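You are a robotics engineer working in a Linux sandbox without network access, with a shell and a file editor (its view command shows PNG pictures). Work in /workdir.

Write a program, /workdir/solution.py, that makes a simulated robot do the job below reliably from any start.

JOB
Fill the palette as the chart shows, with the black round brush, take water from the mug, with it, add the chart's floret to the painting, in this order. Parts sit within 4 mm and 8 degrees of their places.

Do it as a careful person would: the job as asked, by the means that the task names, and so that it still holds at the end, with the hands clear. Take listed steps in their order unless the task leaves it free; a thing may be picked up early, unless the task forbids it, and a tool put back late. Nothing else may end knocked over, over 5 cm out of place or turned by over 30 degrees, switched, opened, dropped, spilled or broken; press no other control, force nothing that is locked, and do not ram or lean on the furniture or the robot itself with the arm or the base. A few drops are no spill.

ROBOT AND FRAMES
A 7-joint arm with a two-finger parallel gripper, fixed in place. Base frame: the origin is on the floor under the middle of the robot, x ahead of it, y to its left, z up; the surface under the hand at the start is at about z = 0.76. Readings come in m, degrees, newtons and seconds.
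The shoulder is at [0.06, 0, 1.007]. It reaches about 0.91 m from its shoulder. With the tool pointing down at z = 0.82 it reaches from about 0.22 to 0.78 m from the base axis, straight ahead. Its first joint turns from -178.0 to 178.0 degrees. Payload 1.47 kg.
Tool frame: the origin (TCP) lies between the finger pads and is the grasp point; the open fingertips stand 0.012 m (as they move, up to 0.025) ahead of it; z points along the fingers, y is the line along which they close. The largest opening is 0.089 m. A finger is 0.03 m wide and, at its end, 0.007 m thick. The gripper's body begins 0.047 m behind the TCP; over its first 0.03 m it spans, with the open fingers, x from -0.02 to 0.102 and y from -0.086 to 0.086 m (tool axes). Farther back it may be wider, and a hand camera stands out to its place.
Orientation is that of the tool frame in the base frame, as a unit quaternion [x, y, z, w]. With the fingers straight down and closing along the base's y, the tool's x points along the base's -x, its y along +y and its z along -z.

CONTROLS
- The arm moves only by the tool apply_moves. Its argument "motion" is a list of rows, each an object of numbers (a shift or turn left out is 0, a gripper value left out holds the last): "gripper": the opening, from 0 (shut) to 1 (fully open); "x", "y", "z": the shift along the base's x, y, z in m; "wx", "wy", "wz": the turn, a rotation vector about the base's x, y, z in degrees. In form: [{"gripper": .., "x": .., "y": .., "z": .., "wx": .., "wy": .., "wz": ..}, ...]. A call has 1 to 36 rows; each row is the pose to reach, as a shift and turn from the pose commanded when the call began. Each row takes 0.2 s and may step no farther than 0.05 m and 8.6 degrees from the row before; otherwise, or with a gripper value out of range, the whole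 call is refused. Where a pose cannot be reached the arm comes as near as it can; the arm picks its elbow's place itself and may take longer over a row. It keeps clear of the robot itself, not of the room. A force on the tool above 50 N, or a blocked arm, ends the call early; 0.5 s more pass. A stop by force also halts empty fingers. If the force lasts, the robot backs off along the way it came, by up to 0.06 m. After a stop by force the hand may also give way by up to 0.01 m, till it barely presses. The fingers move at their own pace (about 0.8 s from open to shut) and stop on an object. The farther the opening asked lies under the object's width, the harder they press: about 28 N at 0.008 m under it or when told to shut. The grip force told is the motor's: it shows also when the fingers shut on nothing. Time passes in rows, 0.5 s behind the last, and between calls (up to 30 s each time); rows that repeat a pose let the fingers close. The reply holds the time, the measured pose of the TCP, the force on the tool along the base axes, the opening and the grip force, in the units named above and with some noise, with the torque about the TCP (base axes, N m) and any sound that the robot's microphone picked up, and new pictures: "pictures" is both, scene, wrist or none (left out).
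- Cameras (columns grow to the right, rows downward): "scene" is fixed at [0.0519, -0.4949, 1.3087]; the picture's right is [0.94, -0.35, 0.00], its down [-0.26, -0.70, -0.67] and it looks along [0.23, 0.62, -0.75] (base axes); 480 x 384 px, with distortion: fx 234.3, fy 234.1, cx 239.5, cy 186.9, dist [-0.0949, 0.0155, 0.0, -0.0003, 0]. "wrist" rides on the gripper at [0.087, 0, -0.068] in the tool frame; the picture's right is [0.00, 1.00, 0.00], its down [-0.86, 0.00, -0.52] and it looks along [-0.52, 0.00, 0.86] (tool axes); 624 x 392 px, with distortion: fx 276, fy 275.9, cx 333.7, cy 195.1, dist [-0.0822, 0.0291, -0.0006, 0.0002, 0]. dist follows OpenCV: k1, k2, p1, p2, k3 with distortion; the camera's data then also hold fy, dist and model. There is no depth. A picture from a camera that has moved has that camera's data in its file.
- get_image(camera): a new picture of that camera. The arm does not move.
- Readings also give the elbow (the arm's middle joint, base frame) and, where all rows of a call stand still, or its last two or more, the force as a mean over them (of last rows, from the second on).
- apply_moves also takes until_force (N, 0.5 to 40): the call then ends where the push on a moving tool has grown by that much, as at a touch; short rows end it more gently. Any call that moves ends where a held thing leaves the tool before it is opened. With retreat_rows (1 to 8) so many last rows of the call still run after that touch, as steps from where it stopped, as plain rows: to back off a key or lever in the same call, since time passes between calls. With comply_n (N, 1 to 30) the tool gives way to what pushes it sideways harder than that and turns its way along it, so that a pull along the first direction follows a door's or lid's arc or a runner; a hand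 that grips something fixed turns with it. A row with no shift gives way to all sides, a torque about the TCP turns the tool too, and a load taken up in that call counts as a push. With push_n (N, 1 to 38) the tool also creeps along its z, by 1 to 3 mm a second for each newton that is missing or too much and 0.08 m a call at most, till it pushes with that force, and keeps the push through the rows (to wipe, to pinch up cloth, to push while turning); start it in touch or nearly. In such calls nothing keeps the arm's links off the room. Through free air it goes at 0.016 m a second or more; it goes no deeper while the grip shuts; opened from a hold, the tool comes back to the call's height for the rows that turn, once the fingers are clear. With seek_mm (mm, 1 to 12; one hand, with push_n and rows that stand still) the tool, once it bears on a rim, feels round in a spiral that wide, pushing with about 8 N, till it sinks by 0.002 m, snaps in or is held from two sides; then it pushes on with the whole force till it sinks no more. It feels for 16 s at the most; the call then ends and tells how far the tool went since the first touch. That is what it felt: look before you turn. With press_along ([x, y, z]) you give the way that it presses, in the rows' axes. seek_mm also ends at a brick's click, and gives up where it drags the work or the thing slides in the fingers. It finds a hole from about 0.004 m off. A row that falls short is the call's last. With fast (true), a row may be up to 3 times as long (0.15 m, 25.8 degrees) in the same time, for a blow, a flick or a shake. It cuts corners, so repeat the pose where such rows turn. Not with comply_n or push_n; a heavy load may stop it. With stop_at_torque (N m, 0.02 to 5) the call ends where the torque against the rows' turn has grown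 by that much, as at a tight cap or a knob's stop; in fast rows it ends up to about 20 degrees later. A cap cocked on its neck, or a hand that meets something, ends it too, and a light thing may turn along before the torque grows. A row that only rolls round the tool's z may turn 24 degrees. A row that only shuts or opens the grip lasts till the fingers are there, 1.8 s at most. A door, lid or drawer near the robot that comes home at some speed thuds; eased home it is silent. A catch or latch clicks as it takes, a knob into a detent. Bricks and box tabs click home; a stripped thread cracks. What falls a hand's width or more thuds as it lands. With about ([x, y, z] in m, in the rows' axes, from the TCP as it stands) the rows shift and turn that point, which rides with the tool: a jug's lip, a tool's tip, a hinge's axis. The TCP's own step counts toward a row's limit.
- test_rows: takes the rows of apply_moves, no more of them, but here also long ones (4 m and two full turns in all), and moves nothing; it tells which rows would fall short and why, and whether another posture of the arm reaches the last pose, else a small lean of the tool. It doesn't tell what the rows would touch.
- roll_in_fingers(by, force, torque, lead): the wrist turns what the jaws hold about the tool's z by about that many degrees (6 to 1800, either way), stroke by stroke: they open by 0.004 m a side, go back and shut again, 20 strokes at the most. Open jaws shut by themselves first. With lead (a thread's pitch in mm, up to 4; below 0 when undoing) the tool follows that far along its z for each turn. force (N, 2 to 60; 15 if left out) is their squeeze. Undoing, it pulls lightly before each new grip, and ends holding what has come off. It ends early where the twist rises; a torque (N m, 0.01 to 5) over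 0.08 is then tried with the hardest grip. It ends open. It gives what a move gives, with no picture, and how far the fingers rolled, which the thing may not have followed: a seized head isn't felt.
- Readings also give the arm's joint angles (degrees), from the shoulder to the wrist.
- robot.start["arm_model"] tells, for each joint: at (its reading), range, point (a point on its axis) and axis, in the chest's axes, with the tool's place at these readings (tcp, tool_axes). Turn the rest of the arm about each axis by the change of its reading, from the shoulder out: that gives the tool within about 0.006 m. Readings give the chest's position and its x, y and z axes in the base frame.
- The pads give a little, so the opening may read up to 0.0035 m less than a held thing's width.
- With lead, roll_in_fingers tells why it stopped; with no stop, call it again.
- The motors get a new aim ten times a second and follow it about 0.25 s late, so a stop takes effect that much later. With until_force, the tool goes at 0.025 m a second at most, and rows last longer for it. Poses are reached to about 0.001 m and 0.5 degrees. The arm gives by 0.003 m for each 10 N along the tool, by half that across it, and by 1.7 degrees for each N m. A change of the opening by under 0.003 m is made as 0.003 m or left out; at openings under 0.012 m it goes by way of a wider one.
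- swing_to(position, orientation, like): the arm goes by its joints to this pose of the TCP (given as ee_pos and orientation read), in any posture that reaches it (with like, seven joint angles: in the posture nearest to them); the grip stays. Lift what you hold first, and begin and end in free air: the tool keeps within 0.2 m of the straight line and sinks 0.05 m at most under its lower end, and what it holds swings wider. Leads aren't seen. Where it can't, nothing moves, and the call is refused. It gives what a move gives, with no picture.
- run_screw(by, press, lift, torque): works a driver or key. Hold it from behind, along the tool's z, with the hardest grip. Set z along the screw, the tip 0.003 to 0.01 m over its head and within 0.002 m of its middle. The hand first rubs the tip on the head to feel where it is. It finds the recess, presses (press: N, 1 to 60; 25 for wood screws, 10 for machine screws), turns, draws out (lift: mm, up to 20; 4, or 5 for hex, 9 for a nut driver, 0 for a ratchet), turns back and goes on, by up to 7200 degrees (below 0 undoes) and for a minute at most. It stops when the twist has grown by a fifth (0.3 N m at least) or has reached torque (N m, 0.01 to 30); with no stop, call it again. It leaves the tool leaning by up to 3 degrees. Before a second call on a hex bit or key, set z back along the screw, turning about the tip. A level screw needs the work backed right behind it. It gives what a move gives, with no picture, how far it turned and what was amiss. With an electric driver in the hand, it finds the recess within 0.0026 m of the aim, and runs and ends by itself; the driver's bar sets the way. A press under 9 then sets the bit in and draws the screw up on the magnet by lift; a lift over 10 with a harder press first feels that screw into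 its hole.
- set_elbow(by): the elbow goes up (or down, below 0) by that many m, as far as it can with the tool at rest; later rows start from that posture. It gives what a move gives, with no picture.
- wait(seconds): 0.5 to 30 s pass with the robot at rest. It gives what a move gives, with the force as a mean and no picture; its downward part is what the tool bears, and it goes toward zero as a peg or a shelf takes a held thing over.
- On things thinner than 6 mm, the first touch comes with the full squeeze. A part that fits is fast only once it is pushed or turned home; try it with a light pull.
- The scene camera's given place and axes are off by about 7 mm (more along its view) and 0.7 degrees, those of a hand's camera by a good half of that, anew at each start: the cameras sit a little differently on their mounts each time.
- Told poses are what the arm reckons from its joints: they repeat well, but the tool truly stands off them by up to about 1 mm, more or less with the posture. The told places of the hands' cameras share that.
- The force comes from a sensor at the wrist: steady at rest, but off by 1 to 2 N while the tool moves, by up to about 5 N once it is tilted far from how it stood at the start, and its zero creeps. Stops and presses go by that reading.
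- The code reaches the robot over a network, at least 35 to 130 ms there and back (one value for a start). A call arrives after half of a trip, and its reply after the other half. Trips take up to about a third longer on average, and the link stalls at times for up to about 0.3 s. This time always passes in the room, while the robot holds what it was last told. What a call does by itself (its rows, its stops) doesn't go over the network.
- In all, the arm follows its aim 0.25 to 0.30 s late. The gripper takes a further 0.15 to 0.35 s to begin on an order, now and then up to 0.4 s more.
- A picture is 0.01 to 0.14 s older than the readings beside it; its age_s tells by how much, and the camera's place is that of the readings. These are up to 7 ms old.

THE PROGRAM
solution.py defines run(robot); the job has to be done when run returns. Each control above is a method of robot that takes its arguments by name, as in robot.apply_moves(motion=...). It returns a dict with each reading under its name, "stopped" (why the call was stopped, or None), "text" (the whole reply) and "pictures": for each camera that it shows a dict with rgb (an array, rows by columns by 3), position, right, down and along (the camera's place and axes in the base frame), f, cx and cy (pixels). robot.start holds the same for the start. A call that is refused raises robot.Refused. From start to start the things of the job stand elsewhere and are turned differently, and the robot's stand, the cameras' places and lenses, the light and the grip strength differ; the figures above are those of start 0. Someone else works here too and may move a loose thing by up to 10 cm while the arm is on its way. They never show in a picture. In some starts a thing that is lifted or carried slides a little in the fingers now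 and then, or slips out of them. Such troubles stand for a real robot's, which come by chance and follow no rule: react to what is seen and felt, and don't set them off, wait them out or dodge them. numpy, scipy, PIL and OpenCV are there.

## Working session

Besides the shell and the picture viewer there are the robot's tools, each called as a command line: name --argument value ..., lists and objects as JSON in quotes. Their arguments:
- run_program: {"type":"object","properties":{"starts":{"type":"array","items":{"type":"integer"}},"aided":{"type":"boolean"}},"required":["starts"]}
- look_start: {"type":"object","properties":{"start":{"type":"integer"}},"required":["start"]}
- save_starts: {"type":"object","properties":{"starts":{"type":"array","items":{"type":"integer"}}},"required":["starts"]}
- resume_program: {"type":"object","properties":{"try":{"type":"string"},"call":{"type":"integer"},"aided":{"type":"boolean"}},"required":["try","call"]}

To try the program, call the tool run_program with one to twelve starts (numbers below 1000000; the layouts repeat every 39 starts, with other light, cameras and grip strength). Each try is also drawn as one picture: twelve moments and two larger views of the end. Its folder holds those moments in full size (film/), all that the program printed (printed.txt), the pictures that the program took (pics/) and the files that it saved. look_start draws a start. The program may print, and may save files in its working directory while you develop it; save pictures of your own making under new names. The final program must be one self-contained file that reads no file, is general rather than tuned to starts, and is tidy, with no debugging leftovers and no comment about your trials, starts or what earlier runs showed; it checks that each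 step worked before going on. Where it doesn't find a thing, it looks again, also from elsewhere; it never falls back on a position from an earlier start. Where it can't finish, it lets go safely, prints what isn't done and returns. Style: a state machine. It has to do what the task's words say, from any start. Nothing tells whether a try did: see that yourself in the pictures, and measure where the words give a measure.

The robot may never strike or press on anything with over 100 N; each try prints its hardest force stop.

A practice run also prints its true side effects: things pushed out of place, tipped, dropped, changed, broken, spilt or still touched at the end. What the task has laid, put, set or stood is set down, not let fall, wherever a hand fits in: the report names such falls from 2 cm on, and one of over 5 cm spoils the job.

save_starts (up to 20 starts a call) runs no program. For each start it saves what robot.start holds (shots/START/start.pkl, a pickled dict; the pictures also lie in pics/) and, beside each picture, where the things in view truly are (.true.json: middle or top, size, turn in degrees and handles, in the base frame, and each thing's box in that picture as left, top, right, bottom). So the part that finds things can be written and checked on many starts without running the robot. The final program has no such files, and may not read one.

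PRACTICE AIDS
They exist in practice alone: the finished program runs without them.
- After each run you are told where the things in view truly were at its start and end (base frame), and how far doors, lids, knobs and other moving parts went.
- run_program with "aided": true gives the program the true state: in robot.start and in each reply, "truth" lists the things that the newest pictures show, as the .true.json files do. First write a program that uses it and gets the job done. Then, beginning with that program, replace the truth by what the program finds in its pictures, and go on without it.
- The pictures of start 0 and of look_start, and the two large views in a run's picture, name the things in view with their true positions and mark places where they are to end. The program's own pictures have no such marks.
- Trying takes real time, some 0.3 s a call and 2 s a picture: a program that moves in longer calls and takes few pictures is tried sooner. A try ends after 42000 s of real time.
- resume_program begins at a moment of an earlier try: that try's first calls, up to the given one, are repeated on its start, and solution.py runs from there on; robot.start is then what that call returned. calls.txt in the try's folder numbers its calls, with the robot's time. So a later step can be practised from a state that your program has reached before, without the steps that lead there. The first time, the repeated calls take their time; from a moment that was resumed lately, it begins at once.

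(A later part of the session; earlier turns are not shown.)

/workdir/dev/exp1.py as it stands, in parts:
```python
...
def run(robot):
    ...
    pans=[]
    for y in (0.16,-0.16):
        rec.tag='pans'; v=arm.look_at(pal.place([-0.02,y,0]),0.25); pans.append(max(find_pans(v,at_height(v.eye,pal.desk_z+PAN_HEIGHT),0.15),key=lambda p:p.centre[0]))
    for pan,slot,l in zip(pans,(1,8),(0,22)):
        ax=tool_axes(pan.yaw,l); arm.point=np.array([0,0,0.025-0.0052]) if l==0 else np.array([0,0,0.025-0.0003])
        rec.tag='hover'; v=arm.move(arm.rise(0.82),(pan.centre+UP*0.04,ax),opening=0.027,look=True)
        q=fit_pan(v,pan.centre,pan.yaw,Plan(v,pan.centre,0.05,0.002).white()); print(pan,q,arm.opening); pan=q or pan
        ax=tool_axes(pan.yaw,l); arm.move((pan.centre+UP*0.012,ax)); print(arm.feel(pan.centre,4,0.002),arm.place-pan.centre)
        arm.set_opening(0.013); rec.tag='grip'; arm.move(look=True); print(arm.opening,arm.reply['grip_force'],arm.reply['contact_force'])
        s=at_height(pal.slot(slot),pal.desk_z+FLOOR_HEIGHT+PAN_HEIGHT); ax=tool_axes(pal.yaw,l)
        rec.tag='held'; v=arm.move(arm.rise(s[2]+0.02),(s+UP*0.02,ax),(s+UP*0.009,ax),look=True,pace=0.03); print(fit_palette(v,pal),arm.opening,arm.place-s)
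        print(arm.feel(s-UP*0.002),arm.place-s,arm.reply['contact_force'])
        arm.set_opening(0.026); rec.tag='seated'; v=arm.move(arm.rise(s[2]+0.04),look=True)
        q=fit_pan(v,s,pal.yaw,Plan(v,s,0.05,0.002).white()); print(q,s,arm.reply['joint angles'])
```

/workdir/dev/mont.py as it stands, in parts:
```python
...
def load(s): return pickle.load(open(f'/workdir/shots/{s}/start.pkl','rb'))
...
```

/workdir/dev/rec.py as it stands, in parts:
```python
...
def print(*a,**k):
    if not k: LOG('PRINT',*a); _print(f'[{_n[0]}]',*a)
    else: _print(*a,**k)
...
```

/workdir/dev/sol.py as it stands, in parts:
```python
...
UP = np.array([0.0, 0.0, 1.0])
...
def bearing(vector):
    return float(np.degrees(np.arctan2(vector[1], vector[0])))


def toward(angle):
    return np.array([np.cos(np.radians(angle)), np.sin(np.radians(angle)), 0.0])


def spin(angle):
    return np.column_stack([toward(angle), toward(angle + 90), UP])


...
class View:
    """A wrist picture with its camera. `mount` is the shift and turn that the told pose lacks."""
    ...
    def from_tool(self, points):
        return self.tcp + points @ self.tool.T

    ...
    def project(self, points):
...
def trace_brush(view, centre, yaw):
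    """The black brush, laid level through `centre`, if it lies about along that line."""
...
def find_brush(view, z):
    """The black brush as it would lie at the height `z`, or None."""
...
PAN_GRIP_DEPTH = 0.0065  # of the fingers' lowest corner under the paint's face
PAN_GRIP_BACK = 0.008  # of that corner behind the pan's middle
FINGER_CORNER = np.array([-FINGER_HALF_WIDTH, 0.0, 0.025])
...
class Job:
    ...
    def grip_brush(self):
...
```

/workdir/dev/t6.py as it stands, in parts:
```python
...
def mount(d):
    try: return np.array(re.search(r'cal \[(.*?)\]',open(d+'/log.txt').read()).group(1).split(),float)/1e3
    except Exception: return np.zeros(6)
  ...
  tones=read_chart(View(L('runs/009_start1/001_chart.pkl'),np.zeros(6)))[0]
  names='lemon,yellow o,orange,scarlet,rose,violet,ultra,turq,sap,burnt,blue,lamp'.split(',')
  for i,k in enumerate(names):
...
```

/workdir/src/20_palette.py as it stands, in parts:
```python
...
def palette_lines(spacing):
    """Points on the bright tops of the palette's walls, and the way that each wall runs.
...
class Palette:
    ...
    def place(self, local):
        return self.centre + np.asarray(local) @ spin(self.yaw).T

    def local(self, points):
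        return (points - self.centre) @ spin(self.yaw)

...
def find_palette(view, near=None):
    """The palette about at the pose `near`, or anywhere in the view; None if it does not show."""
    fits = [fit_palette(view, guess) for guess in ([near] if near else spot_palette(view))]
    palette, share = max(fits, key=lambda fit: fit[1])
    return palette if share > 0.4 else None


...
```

run_program --starts '[0,1,2]' --aided true

```text
start 0: the program ran to its end; ended at 297 s after 148 calls; force stops 0; side effects: none; picture: runs/011_start0/film.png
truly, at the start (base frame, m): lemon yellow paint pan middle [0.561, 0.207, 0.764], turned -106.0 degrees; yellow ochre paint pan middle [0.557, -0.158, 0.764], turned -93.0 degrees; orange paint pan middle [0.482, -0.162, 0.764], turned -91.0 degrees; scarlet paint pan middle [0.637, 0.253, 0.764], turned -103.0 degrees; rose paint pan middle [0.552, -0.107, 0.764], turned -97.0 degrees; violet paint pan middle [0.617, 0.214, 0.764], turned -86.0 degrees; ultramarine paint pan middle [0.63, -0.182, 0.764], turned -105.0 degrees; turquoise paint pan middle [0.479, 0.256, 0.764], turned -88.0 degrees; sap green paint pan middle [0.649, -0.135, 0.764], turned -77.0 degrees; burnt sienna paint pan middle [0.511, 0.205, 0.764], turned -92.0 degrees; blue grey paint pan middle [0.554, 0.25, 0.764], turned -108.0 degrees; lamp black paint pan middle [0.476, -0.118, 0.764], turned -90.0 degrees; black round brush middle [0.755, -0.006, 0.774], turned -57.0 degrees; marbled mug middle [0.786, -0.195, 0.812], turned -80.0 degrees; begun flower painting middle [0.8, 0.047, 0.769], its own corners [[0.728, 0.125, 0.769], [0.701, 0.009, 0.769], [0.871, -0.031, 0.769], [0.898, 0.085, 0.769]], 100% lying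 open; blotting cloth middle [0.588, -0.337, 0.763], its own corners [[0.496, -0.258, 0.763], [0.508, -0.425, 0.763], [0.675, -0.414, 0.766], [0.663, -0.248, 0.763]], 100% lying open
truly, at the end (base frame, m): lemon yellow paint pan middle [0.613, 0.142, 0.766], turned -100.0 degrees; yellow ochre paint pan middle [0.607, 0.104, 0.766], turned -101.0 degrees; orange paint pan middle [0.6, 0.067, 0.766], turned -101.0 degrees; scarlet paint pan middle [0.593, 0.028, 0.766], turned -101.0 degrees; rose paint pan middle [0.586, -0.008, 0.766], turned -101.0 degrees; violet paint pan middle [0.578, -0.046, 0.766], turned -100.0 degrees; ultramarine paint pan middle [0.577, 0.15, 0.766], turned -101.0 degrees; turquoise paint pan middle [0.569, 0.112, 0.766], turned -101.0 degrees; sap green paint pan middle [0.562, 0.073, 0.766], turned -101.0 degrees; burnt sienna paint pan middle [0.555, 0.036, 0.766], turned -101.0 degrees; blue grey paint pan middle [0.548, -0.001, 0.766], turned -101.0 degrees; lamp black paint pan middle [0.541, -0.04, 0.766], turned -101.0 degrees; black round brush middle [0.756, -0.006, 0.774], turned -56.0 degrees; marbled mug middle [0.786, -0.195, 0.812], turned -80.0 degrees; begun flower painting middle [0.799, 0.047, 0.769], its own corners [[0.728, 0.125, 0.769], [0.701, 0.009, 0.769], [0.871, -0.031, 0.769], [0.898, 0.085, 0.769]], 100% lying open; palette lid middle [0.666, 0.035, 0.762], turned to 180.0 degrees (shut 0.0, open 180.0)
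truly, parts that move: palette lid turns from 0 (shut) to 180 (open) degrees: 180 at the start, 180 to 180 on the way, 180 at the end; pad cover turns from 0 (shut) to 184 (open) degrees: -0 at the start, -0 to -0 on the way, -0 at the end; brush tuft turns from 0 (shut) to 75 (open) degrees: 0 at the start, 0 to 0 on the way, 0 at the end
[11] SEAT_PAN: a move was stopped (stopped in row 1: the held thing left the tool; the commanded pose is now the measured one)
[44] SEAT_PAN: the pan does not sit in its slot
[55] GRIP_BRUSH: the brush is not where it was

start 1: the program ran to its end; ended at 307 s after 150 calls; force stops 0; side effects: none; picture: runs/011_start1/film.png
truly, at the start (base frame, m): lemon yellow paint pan middle [0.579, 0.175, 0.764], turned -90.0 degrees; yellow ochre paint pan middle [0.558, -0.224, 0.764], turned -112.0 degrees; orange paint pan middle [0.5, -0.247, 0.764], turned -119.0 degrees; scarlet paint pan middle [0.641, 0.211, 0.764], turned -95.0 degrees; rose paint pan middle [0.552, -0.165, 0.764], turned -89.0 degrees; violet paint pan middle [0.631, 0.171, 0.764], turned -89.0 degrees; ultramarine paint pan middle [0.619, -0.24, 0.764], turned -105.0 degrees; turquoise paint pan middle [0.478, 0.232, 0.764], turned -74.0 degrees; sap green paint pan middle [0.607, -0.16, 0.764], turned -92.0 degrees; burnt sienna paint pan middle [0.483, 0.181, 0.764], turned -95.0 degrees; blue grey paint pan middle [0.558, 0.218, 0.764], turned -99.0 degrees; lamp black paint pan middle [0.483, -0.163, 0.764], turned -84.0 degrees; black round brush middle [0.755, -0.056, 0.774], turned -57.0 degrees; marbled mug middle [0.765, -0.218, 0.812], turned -98.0 degrees; begun flower painting middle [0.799, -0.003, 0.769], its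 own corners [[0.728, 0.075, 0.769], [0.701, -0.041, 0.769], [0.871, -0.081, 0.769], [0.898, 0.035, 0.769]], 100% lying open; eraser middle [0.58, 0.27, 0.766], turned -20.0 degrees
truly, at the end (base frame, m): lemon yellow paint pan middle [0.615, 0.094, 0.766], turned -101.0 degrees; yellow ochre paint pan middle [0.606, 0.058, 0.766], turned -101.0 degrees; orange paint pan middle [0.599, 0.018, 0.766], turned -101.0 degrees; scarlet paint pan middle [0.592, -0.02, 0.766], turned -102.0 degrees; rose paint pan middle [0.583, -0.058, 0.766], turned -101.0 degrees; violet paint pan middle [0.577, -0.095, 0.766], turned -102.0 degrees; ultramarine paint pan middle [0.576, 0.101, 0.766], turned -101.0 degrees; turquoise paint pan middle [0.568, 0.063, 0.768], turned -101.0 degrees; sap green paint pan middle [0.561, 0.025, 0.768], turned -102.0 degrees; burnt sienna paint pan middle [0.554, -0.012, 0.766], turned -101.0 degrees; blue grey paint pan middle [0.546, -0.051, 0.768], turned -101.0 degrees; lamp black paint pan middle [0.539, -0.089, 0.768], turned -101.0 degrees; black round brush middle [0.755, -0.056, 0.774], turned -57.0 degrees; marbled mug middle [0.765, -0.218, 0.812], turned -98.0 degrees; begun flower painting middle [0.8, -0.003, 0.769], its own corners [[0.728, 0.075, 0.769], [0.701, -0.04, 0.769], [0.871, -0.081, 0.769], [0.899, 0.034, 0.769]], 100% lying open; palette lid middle [0.665, -0.014, 0.762], turned to 180.0 degrees (shut 0.0, open 180.0)
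truly, parts that move: palette lid turns from 0 (shut) to 180 (open) degrees: 180 at the start, 180 to 180 on the way, 180 at the end; pad cover turns from 0 (shut) to 184 (open) degrees: -0 at the start, -0 to -0 on the way, -0 at the end
[24] SEAT_PAN: the pan does not sit in its slot
[33] SEAT_PAN: the pan does not sit in its slot
[56] GRIP_BRUSH: the brush is not where it was

start 2: the program ran to its end; ended at 320 s after 150 calls; force stops 0; side effects: none; picture: runs/011_start2/film.png
truly, at the start (base frame, m): lemon yellow paint pan middle [0.52, 0.323, 0.764], turned -82.0 degrees; yellow ochre paint pan middle [0.51, -0.083, 0.764], turned -98.0 degrees; orange paint pan middle [0.432, -0.079, 0.764], turned -103.0 degrees; scarlet paint pan middle [0.581, 0.358, 0.764], turned -80.0 degrees; rose paint pan middle [0.508, -0.005, 0.764], turned -70.0 degrees; violet paint pan middle [0.594, 0.309, 0.764], turned -110.0 degrees; ultramarine paint pan middle [0.571, -0.089, 0.764], turned -81.0 degrees; turquoise paint pan middle [0.461, 0.372, 0.764], turned -86.0 degrees; sap green paint pan middle [0.568, -0.005, 0.764], turned -99.0 degrees; burnt sienna paint pan middle [0.433, 0.316, 0.764], turned -59.0 degrees; blue grey paint pan middle [0.517, 0.369, 0.764], turned -86.0 degrees; lamp black paint pan middle [0.456, -0.034, 0.764], turned -95.0 degrees; black round brush middle [0.705, 0.094, 0.774], turned -57.0 degrees; marbled mug middle [0.723, -0.088, 0.812], turned -88.0 degrees; begun flower painting middle [0.75, 0.147, 0.769], its own corners [[0.678, 0.225, 0.769], [0.651, 0.109, 0.769], [0.821, 0.069, 0.769], [0.848, 0.185, 0.769]], 100% lying open; blotting cloth middle [0.538, -0.237, 0.763], its own corners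 [[0.446, -0.158, 0.763], [0.458, -0.325, 0.763], [0.625, -0.314, 0.766], [0.613, -0.148, 0.763]], 100% lying open
truly, at the end (base frame, m): lemon yellow paint pan middle [0.563, 0.246, 0.766], turned -100.0 degrees; yellow ochre paint pan middle [0.558, 0.208, 0.766], turned -101.0 degrees; orange paint pan middle [0.551, 0.171, 0.766], turned -100.0 degrees; scarlet paint pan middle [0.543, 0.132, 0.766], turned -100.0 degrees; rose paint pan middle [0.537, 0.095, 0.766], turned -101.0 degrees; violet paint pan middle [0.53, 0.057, 0.766], turned -100.0 degrees; ultramarine paint pan middle [0.526, 0.252, 0.766], turned -101.0 degrees; turquoise paint pan middle [0.519, 0.216, 0.766], turned -100.0 degrees; sap green paint pan middle [0.513, 0.178, 0.766], turned -100.0 degrees; burnt sienna paint pan middle [0.505, 0.139, 0.766], turned -101.0 degrees; blue grey paint pan middle [0.498, 0.101, 0.766], turned -101.0 degrees; lamp black paint pan middle [0.492, 0.063, 0.766], turned -101.0 degrees; black round brush middle [0.706, 0.094, 0.774], turned -56.0 degrees; marbled mug middle [0.723, -0.088, 0.812], turned -88.0 degrees; begun flower painting middle [0.75, 0.147, 0.769], its own corners [[0.678, 0.225, 0.769], [0.651, 0.109, 0.769], [0.821, 0.069, 0.769], [0.848, 0.185, 0.769]], 100% lying open; palette lid middle [0.616, 0.138, 0.762], turned to 180.0 degrees (shut 0.0, open 180.0)
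truly, parts that move: palette lid turns from 0 (shut) to 180 (open) degrees: 180 at the start, 180 to 180 on the way, 180 at the end; pad cover turns from 0 (shut) to 184 (open) degrees: -0 at the start, -0 to -0 on the way, -0 at the end
[18] SEAT_PAN: the pan does not sit in its slot
[45] SEAT_PAN: the pan does not sit in its slot
[56] GRIP_BRUSH: the brush is not where it was
```

```bash
cd /workdir
sed -E 's/\[np.int64.*//; s/ -?[0-9.]+ \[([-0-9.]+, ){6}[-0-9.]+\]//' runs/011_start1/log.txt | cut -c1-110 | head -52; grep -A3 -B1 -m1 PRINT runs/011_start0/log.txt | cut -c1-100
```

```text
[5,10] cal [ 0.44 -0.83 -1.25 -1.19 -6.59  2.4 ] Palette(centre=array([0.57, 0.  , 0.77]), yaw=-11.29642701984
[7,13] pans 1 12 [0, 1, 2, 3, 4, 5, 6, 7, 8, 9, 10, 11]
[8,14] pans 2 12 [0, 1, 2, 3, 4, 5, 6, 7, 8, 9, 10, 11]
[9,15] pans 3 12 [0, 1, 2, 3, 4, 5, 6, 7, 8, 9, 10, 11]
[10,18] touch 0 [ 0.43 -0.37 -2.2 ]
[11,21] held 0.0186 [ 0.46 -1.09] [-0.31  0.1  -0.28]
[11,23] seat [0.7  0.32 0.02]
[12,25] seated [ 0.63 -0.06  0.  ]
[13,28] touch 1 [ 0.36 -0.41 -2.2 ]
[14,31] held 0.0186 [1.63 0.46] [ 0.18 -0.3  -0.4 ]
[14,33] seat [ 0.01 -0.22  4.4 ]
[15,35] seated [-1.16  0.18  0.  ]
[16,38] touch 2 [-0.32  0.25 -1.79]
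[17,41] held 0.0186 [-0.53 -1.17] [ 0.75 -0.14 -0.15]
[17,43] seat [ 0.97 -0.34  1.99]
[18,45] seated [-0.36 -0.77  0.  ]
[19,48] touch 3 [ 0.02  0.16 -2.09]
[20,51] held 0.0186 [ 0.23 -0.27] [ 0.99  0.04 -0.08]
[20,53] seat [ 0.48 -0.04  0.29]
[21,55] seated [ 0.32 -1.25  0.  ]
[22,58] touch 4 [-0.21 -0.41 -2.2 ]
[23,61] held 0.0186 [-0.55 -1.12] [ 1.45 -0.33 -0.39]
[23,63] seat [-0.18  0.2   0.11]
[24,65] seated [-1.82  3.19  0.  ]
[24,65] PRINT SEAT_PAN: the pan does not sit in its slot
[25,67] pans 1
[26,68] pans 2
[27,69] pans 3
[28,72] touch 5 [-0.17  0.66 -2.21]
[29,75] held 0.0186 [ 0.72 -0.18] [ 0.52 -0.74 -0.05]
[29,77] seat [ 0.69 -0.43  1.91]
[30,79] seated [-0.67 -1.98  0.  ]
[31,82] touch 6 [ 0.   -0.23 -2.1 ]
[32,85] held 0.0186 [-0.38 -0.91] [-1.14 -2.73 -0.47]
[32,87] seat [ 0.61 -0.02  0.4 ]
[33,89] seated [ 0.6  -0.51  0.  ]
[33,89] PRINT SEAT_PAN: the pan does not sit in its slot
[34,90] pans 1 12 [7, 8, 9, 10, 11]
[35,91] pans 2 12 [7, 8, 9, 10, 11]
[36,92] pans 3 12 [7, 8, 9, 10, 11]
[37,95] touch 7 [ 0.3  -0.65 -1.89]
[38,98] held 0.0186 [1.49 0.68] [-0.31 -0.78 -0.2 ]
[38,100] seat [ 0.44 -0.05  2.31]
[39,102] seated [-0.2  -0.25  0.  ]
[40,105] touch 8 [-0.06 -0.69 -2.09]
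[41,108] held 0.0186 [0.8  0.13] [ 0.27 -0.82  0.1 ]
[41,110] seat [0.24 0.06 2.3 ]
[42,112] seated [-0.69 -0.08  0.  ]
[43,115] touch 9 [ 0.07  0.28 -1.9 ]
[44,118] held 0.0186 [-0.03 -0.55] [ 0.61 -0.75  0.19]
[44,120] seat [0.12 0.2  2.21]
[45,122] seated [-0.23  0.36  0.  ]
[11,21] held 0.0184 [3.21 1.4 ] [0.47 0.2  0.13]
[11,22] PRINT SEAT_PAN: a move was stopped (stopped in row 1: the held thing left the tool; the comm
[12,24] pans 1 12 [1, 2, 3, 4, 5, 6, 7, 8, 9, 10, 11]
[13,25] pans 2 12 [1, 2, 3, 4, 5, 6, 7, 8, 9, 10, 11]
[14,26] pans 3 12 [1, 2, 3, 4, 5, 6, 7, 8, 9, 10, 11]
```

```bash
cd /workdir && cat > dev/t9.py <<'E'
import pickle,glob,re,sys
from sol import *
np.set_printoptions(suppress=True,precision=1,linewidth=170)
L=lambda f:pickle.load(open(f,'rb'))
names='lemon,yellow o,orange,scarlet,rose,violet,ultra,turq,sap,burnt,blue,lamp'.split(',')
for d in sys.argv[1:]:
    for l in open(d+'/log.txt'):
        m=re.match(r'\[(\d+),\d+\] (\w+) (.*)',l)
        if not m: continue
        n,k,rest=m.groups()
        if k=='touch': slot=int(rest.split()[0])
        if k in('held','seated'):
            r=L(glob.glob(f'{d}/{int(n):03d}_*.pkl')[0]); t=[t for t in r['truth'] if t['name'].startswith(names[slot])]
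            if not t: print('-',end=' ' if k=='held' else '\n'); continue
            t=t[0]; v=View(r,np.zeros(6))
            if k=='held': print(slot,rest[7:rest.index(']')+1],((np.array(t['centre'])-v.from_tool(FINGER_CORNER))@spin(-11)*1e3),t['tilt'],round(r['grip_force']),end=' ')
            else: print('->',t['centre'][2],t['tilt'],rest[:rest.find(']')-5])
        if k=='seat': print('early',rest.strip('[] ').split()[-1],end=' ')
E
python3 dev/t9.py runs/011_start1 runs/011_start2
```

```text
0 [ 0.46 -1.09] [8.5 1.1 3. ] 0 16 early 0.02 -> 0.766 0 [ 0.63 -0.06 
1 [1.63 0.46] [8.7 1.5 1.3] 3 16 early 4.4 -> 0.768 12 [-1.16  0.18 
2 [-0.53 -1.17] [7.3 2.  2.9] 0 17 early 1.99 -> 0.766 0 [-0.36 -0.77 
3 [ 0.23 -0.27] [8.9 1.9 3. ] 0 16 early 0.29 -> 0.766 0 [ 0.32 -1.25 
4 [-0.55 -1.12] [7.5 0.9 2.7] 0 16 early 0.11 -> 0.766 0 [-1.82  3.19 
5 [ 0.72 -0.18] [9.1 1.2 3.1] 0 16 early 1.91 -> 0.766 0 [-0.67 -1.98 
6 [-0.38 -0.91] [7.6 1.8 2. ] 0 16 early 0.4 -> 0.766 0 [ 0.6  -0.51 
7 [1.49 0.68] [9.7 1.3 2.5] 0 16 early 2.31 -> 0.768 13 [-0.2  -0.25 
8 [0.8  0.13] [8.3 1.9 3. ] 1 17 early 2.3 -> 0.768 12 [-0.69 -0.08 
9 [-0.03 -0.55] [7.7 1.3 2.9] 0 16 early 2.21 -> 0.768 12 [-0.23  0.36 
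10 [0.66 0.16] [9.2 1.2 2. ] 0 16 early 2.51 -> 0.768 13 [-0.71  0.01 
11 [ 0.27 -0.32] [8.7 1.5 2.1] 0 16 early 2.3 -> 0.768 12 [-0.18 -2.17 
0 [ 0.08 -1.28] [8.2 0.4 2. ] 0 17 early 0.41 -> 0.766 0 [-1.05  1.85 
1 [1.56 0.74] [9.4 0.8 2. ] 1 17 early 0.32 -> 0.766 0 [0.23 0.24
2 [ 0.69 -0.23] [8.8 0.2 2.6] 0 16 early 0.22 -> 0.766 0 [-0.44  1.47 
3 [ 0.67 -0.45] [8.1 0.1 2.4] 1 17 early 0.03 -> 0.766 0 [-0.06  0.88 
4 [ 0.13 -0.71] [ 8.3 -0.2  2.7] 0 17 early 0.23 -> 0.766 0 [0.26 1.22
5 [-0.93 -1.82] [7.6 0.3 1.7] 1 16 early 1.93 -> 0.766 0 [0.04 0.6 
6 [-0.3 -1. ] [7.9 0.3 1.6] 0 16 early 0.23 -> 0.766 0 [-0.08  0.23 
7 [0.66 0.03] [9.2 0.7 2.7] 0 16 early 0.23 -> 0.766 0 [-0.71 -1.18 
8 [ 0.1  -0.66] [8.6 0.5 2.3] 0 17 early 0.22 -> 0.766 0 [0.65 0.93
9 [-0.63 -1.39] [ 7.8 -0.3  1.9] 1 16 early 0.1 -> 0.766 0 [0.48 0.38
10 [ 0.39 -0.34] [8.6 0.1 2.5] 0 16 early 0.32 -> 0.766 0 [0.37 0.16
11 [ 0.49 -0.22] [8.5 0.5 2.8] 0 16 early 0.33 -> 0.766 0 [0.46 0.34
```

```bash
cd /workdir && cat > dev/t10.py <<'E'
from t6 import *
ims=[]
for d,n in (('runs/011_start1',41),('runs/011_start1',42),('runs/011_start2',38)):
    r=L(glob.glob(f'{d}/{n:03d}_*.pkl')[0]); v=View(r,mount(d))
    p=find_palette(v,find_palette(View(L(glob.glob(f'{d}/007_*.pkl')[0]),mount(d))))
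    K=6; im=cv2.resize((255*(v.rgb/np.percentile(v.rgb,99)).clip(0,1)**.7).astype(np.uint8),None,fx=K,fy=K,interpolation=cv2.INTER_CUBIC)
    for u in v.project(p.place(palette_lines(0.003)[0])): cv2.circle(im,tuple(((u+.5)*K).astype(int)),1,(0,255,0),-1)
    c=v.from_tool(FINGER_CORNER)+PAN_GRIP_BACK*toward(p.yaw)+PAN_GRIP_DEPTH*UP
    for a in(-1,0,1):
        for b in(-1,1): cv2.circle(im,tuple(((v.project(c+spin(p.yaw)@[a*.015,b*.0095,0])+.5)*K).astype(int)),2,(255,0,0),-1)
    print(p.local(c)*1e3,r['joint angles'],r['orientation'],v.tool[2,1])
    ims.append(im[190*K:300*K,285*K:385*K])
cv2.imwrite('v/a.png',np.hstack(ims)[...,::-1])
E
python3 dev/t10.py
```

```text
[-19.925  19.275  13.016] [-11.9, 14.5, 12.3, 136.8, -38.0, 11.7, 47.0] [0.98, -0.098, 0.173, 0.022] 0.009208160197197765
[-20.094  19.383  37.639] [-15.8, 10.6, 17.2, 137.5, -29.5, 14.6, 40.1] [0.98, -0.103, 0.172, 0.016] -0.00406854580461187
[-21.632  19.982  14.224] [77.6, 18.9, -50.7, 140.5, 7.1, 12.1, 34.6] [0.98, -0.094, 0.172, 0.017] 0.0009848775258755604
```

View /workdir/v/a.png

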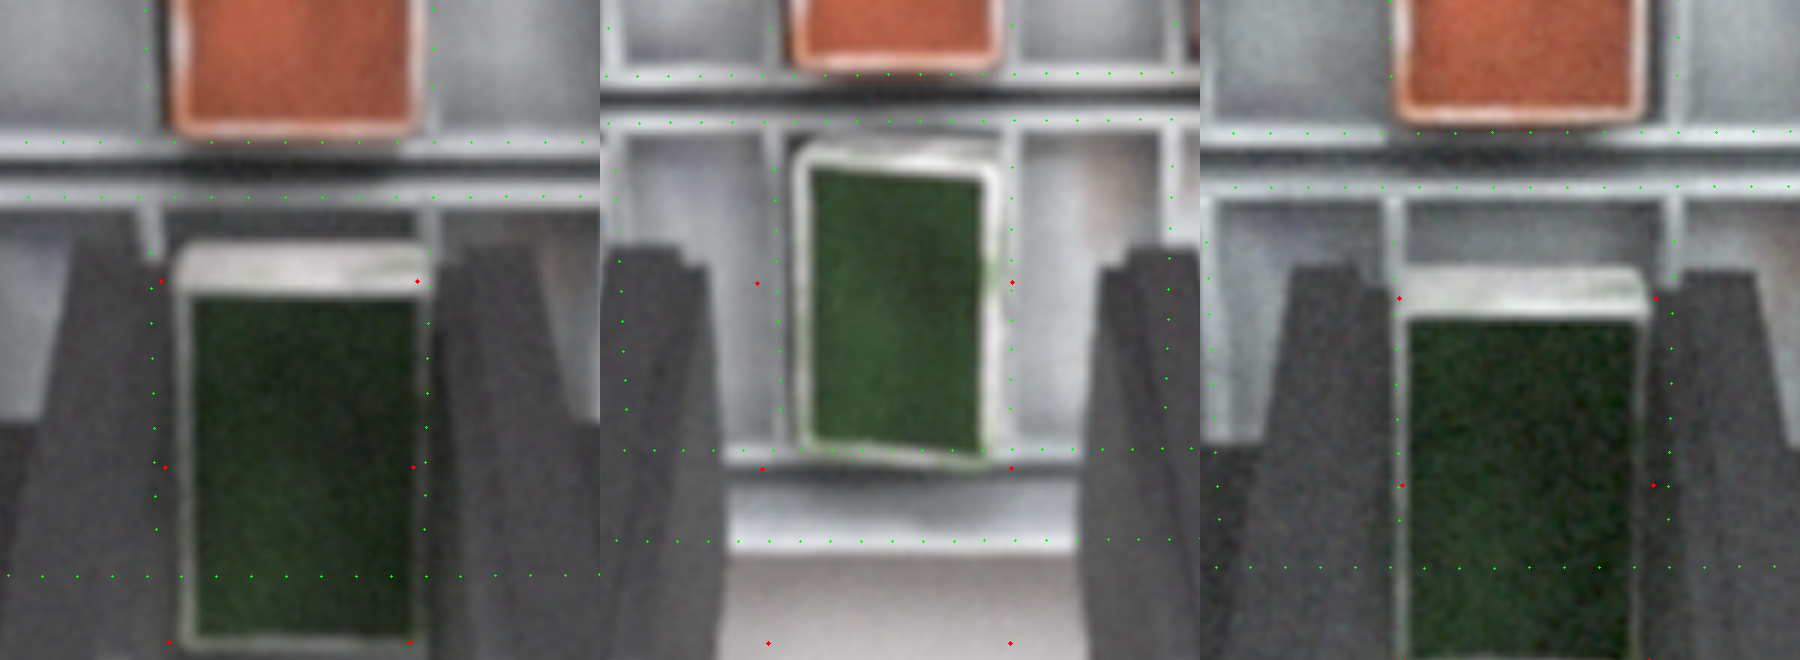

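```bash
cd /workdir
cat > dev/t10.py <<'E'
from t6 import *
ims=[]
for d in ('runs/011_start0','runs/011_start1','runs/011_start2'):
    vs=[View(L(f),mount(d)) for f in sorted(glob.glob(d+'/*grip_brush.pkl'))]
    b=find_brush(vs[-3],.7735); print(len(vs),b,[trace_brush(v,b.middle,bearing(b.way)) is not None for v in vs[-2:]])
cv2.imwrite('v/a.png',np.hstack([v.rgb*(.6+.4*v.clear[...,None]) for v in vs[-2:]])[...,::-1])
E
python3 dev/t10.py; grep -hE 'paper|sheet' runs/011_start?/log.txt
```

```text
3 Brush(butt=array([ 0.677, -0.059,  0.773]), tip=array([0.842, 0.057, 0.773])) [False, False]
3 Brush(butt=array([ 0.675, -0.109,  0.773]), tip=array([ 0.841, -0.   ,  0.773])) [False, False]
3 Brush(butt=array([0.626, 0.042, 0.773]), tip=array([0.792, 0.155, 0.773])) [False, False]
[52,142] sheet Sheet(centre=array([0.8 , 0.05, 0.77]), yaw=-14.0) [761.97  68.55 768.98] 0.047134895
[52,144] paper [762.43  69.16 769.75]
[53,144] sheet Sheet(centre=array([ 0.8 , -0.  ,  0.77]), yaw=-14.0) [762.9   15.77 768.57] 0.04813489
[53,146] paper [762.97  15.68 769.67]
[53,144] sheet Sheet(centre=array([0.75, 0.15, 0.77]), yaw=-14.0) [713.92 168.7  768.85] 0.04794419
[53,146] paper [713.45 168.45 769.57][ WARN:0@1.220] global loadsave.cpp:1063 imwrite_ Unsupported depth image for selected encoder is fallbacked to CV_8U.
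```

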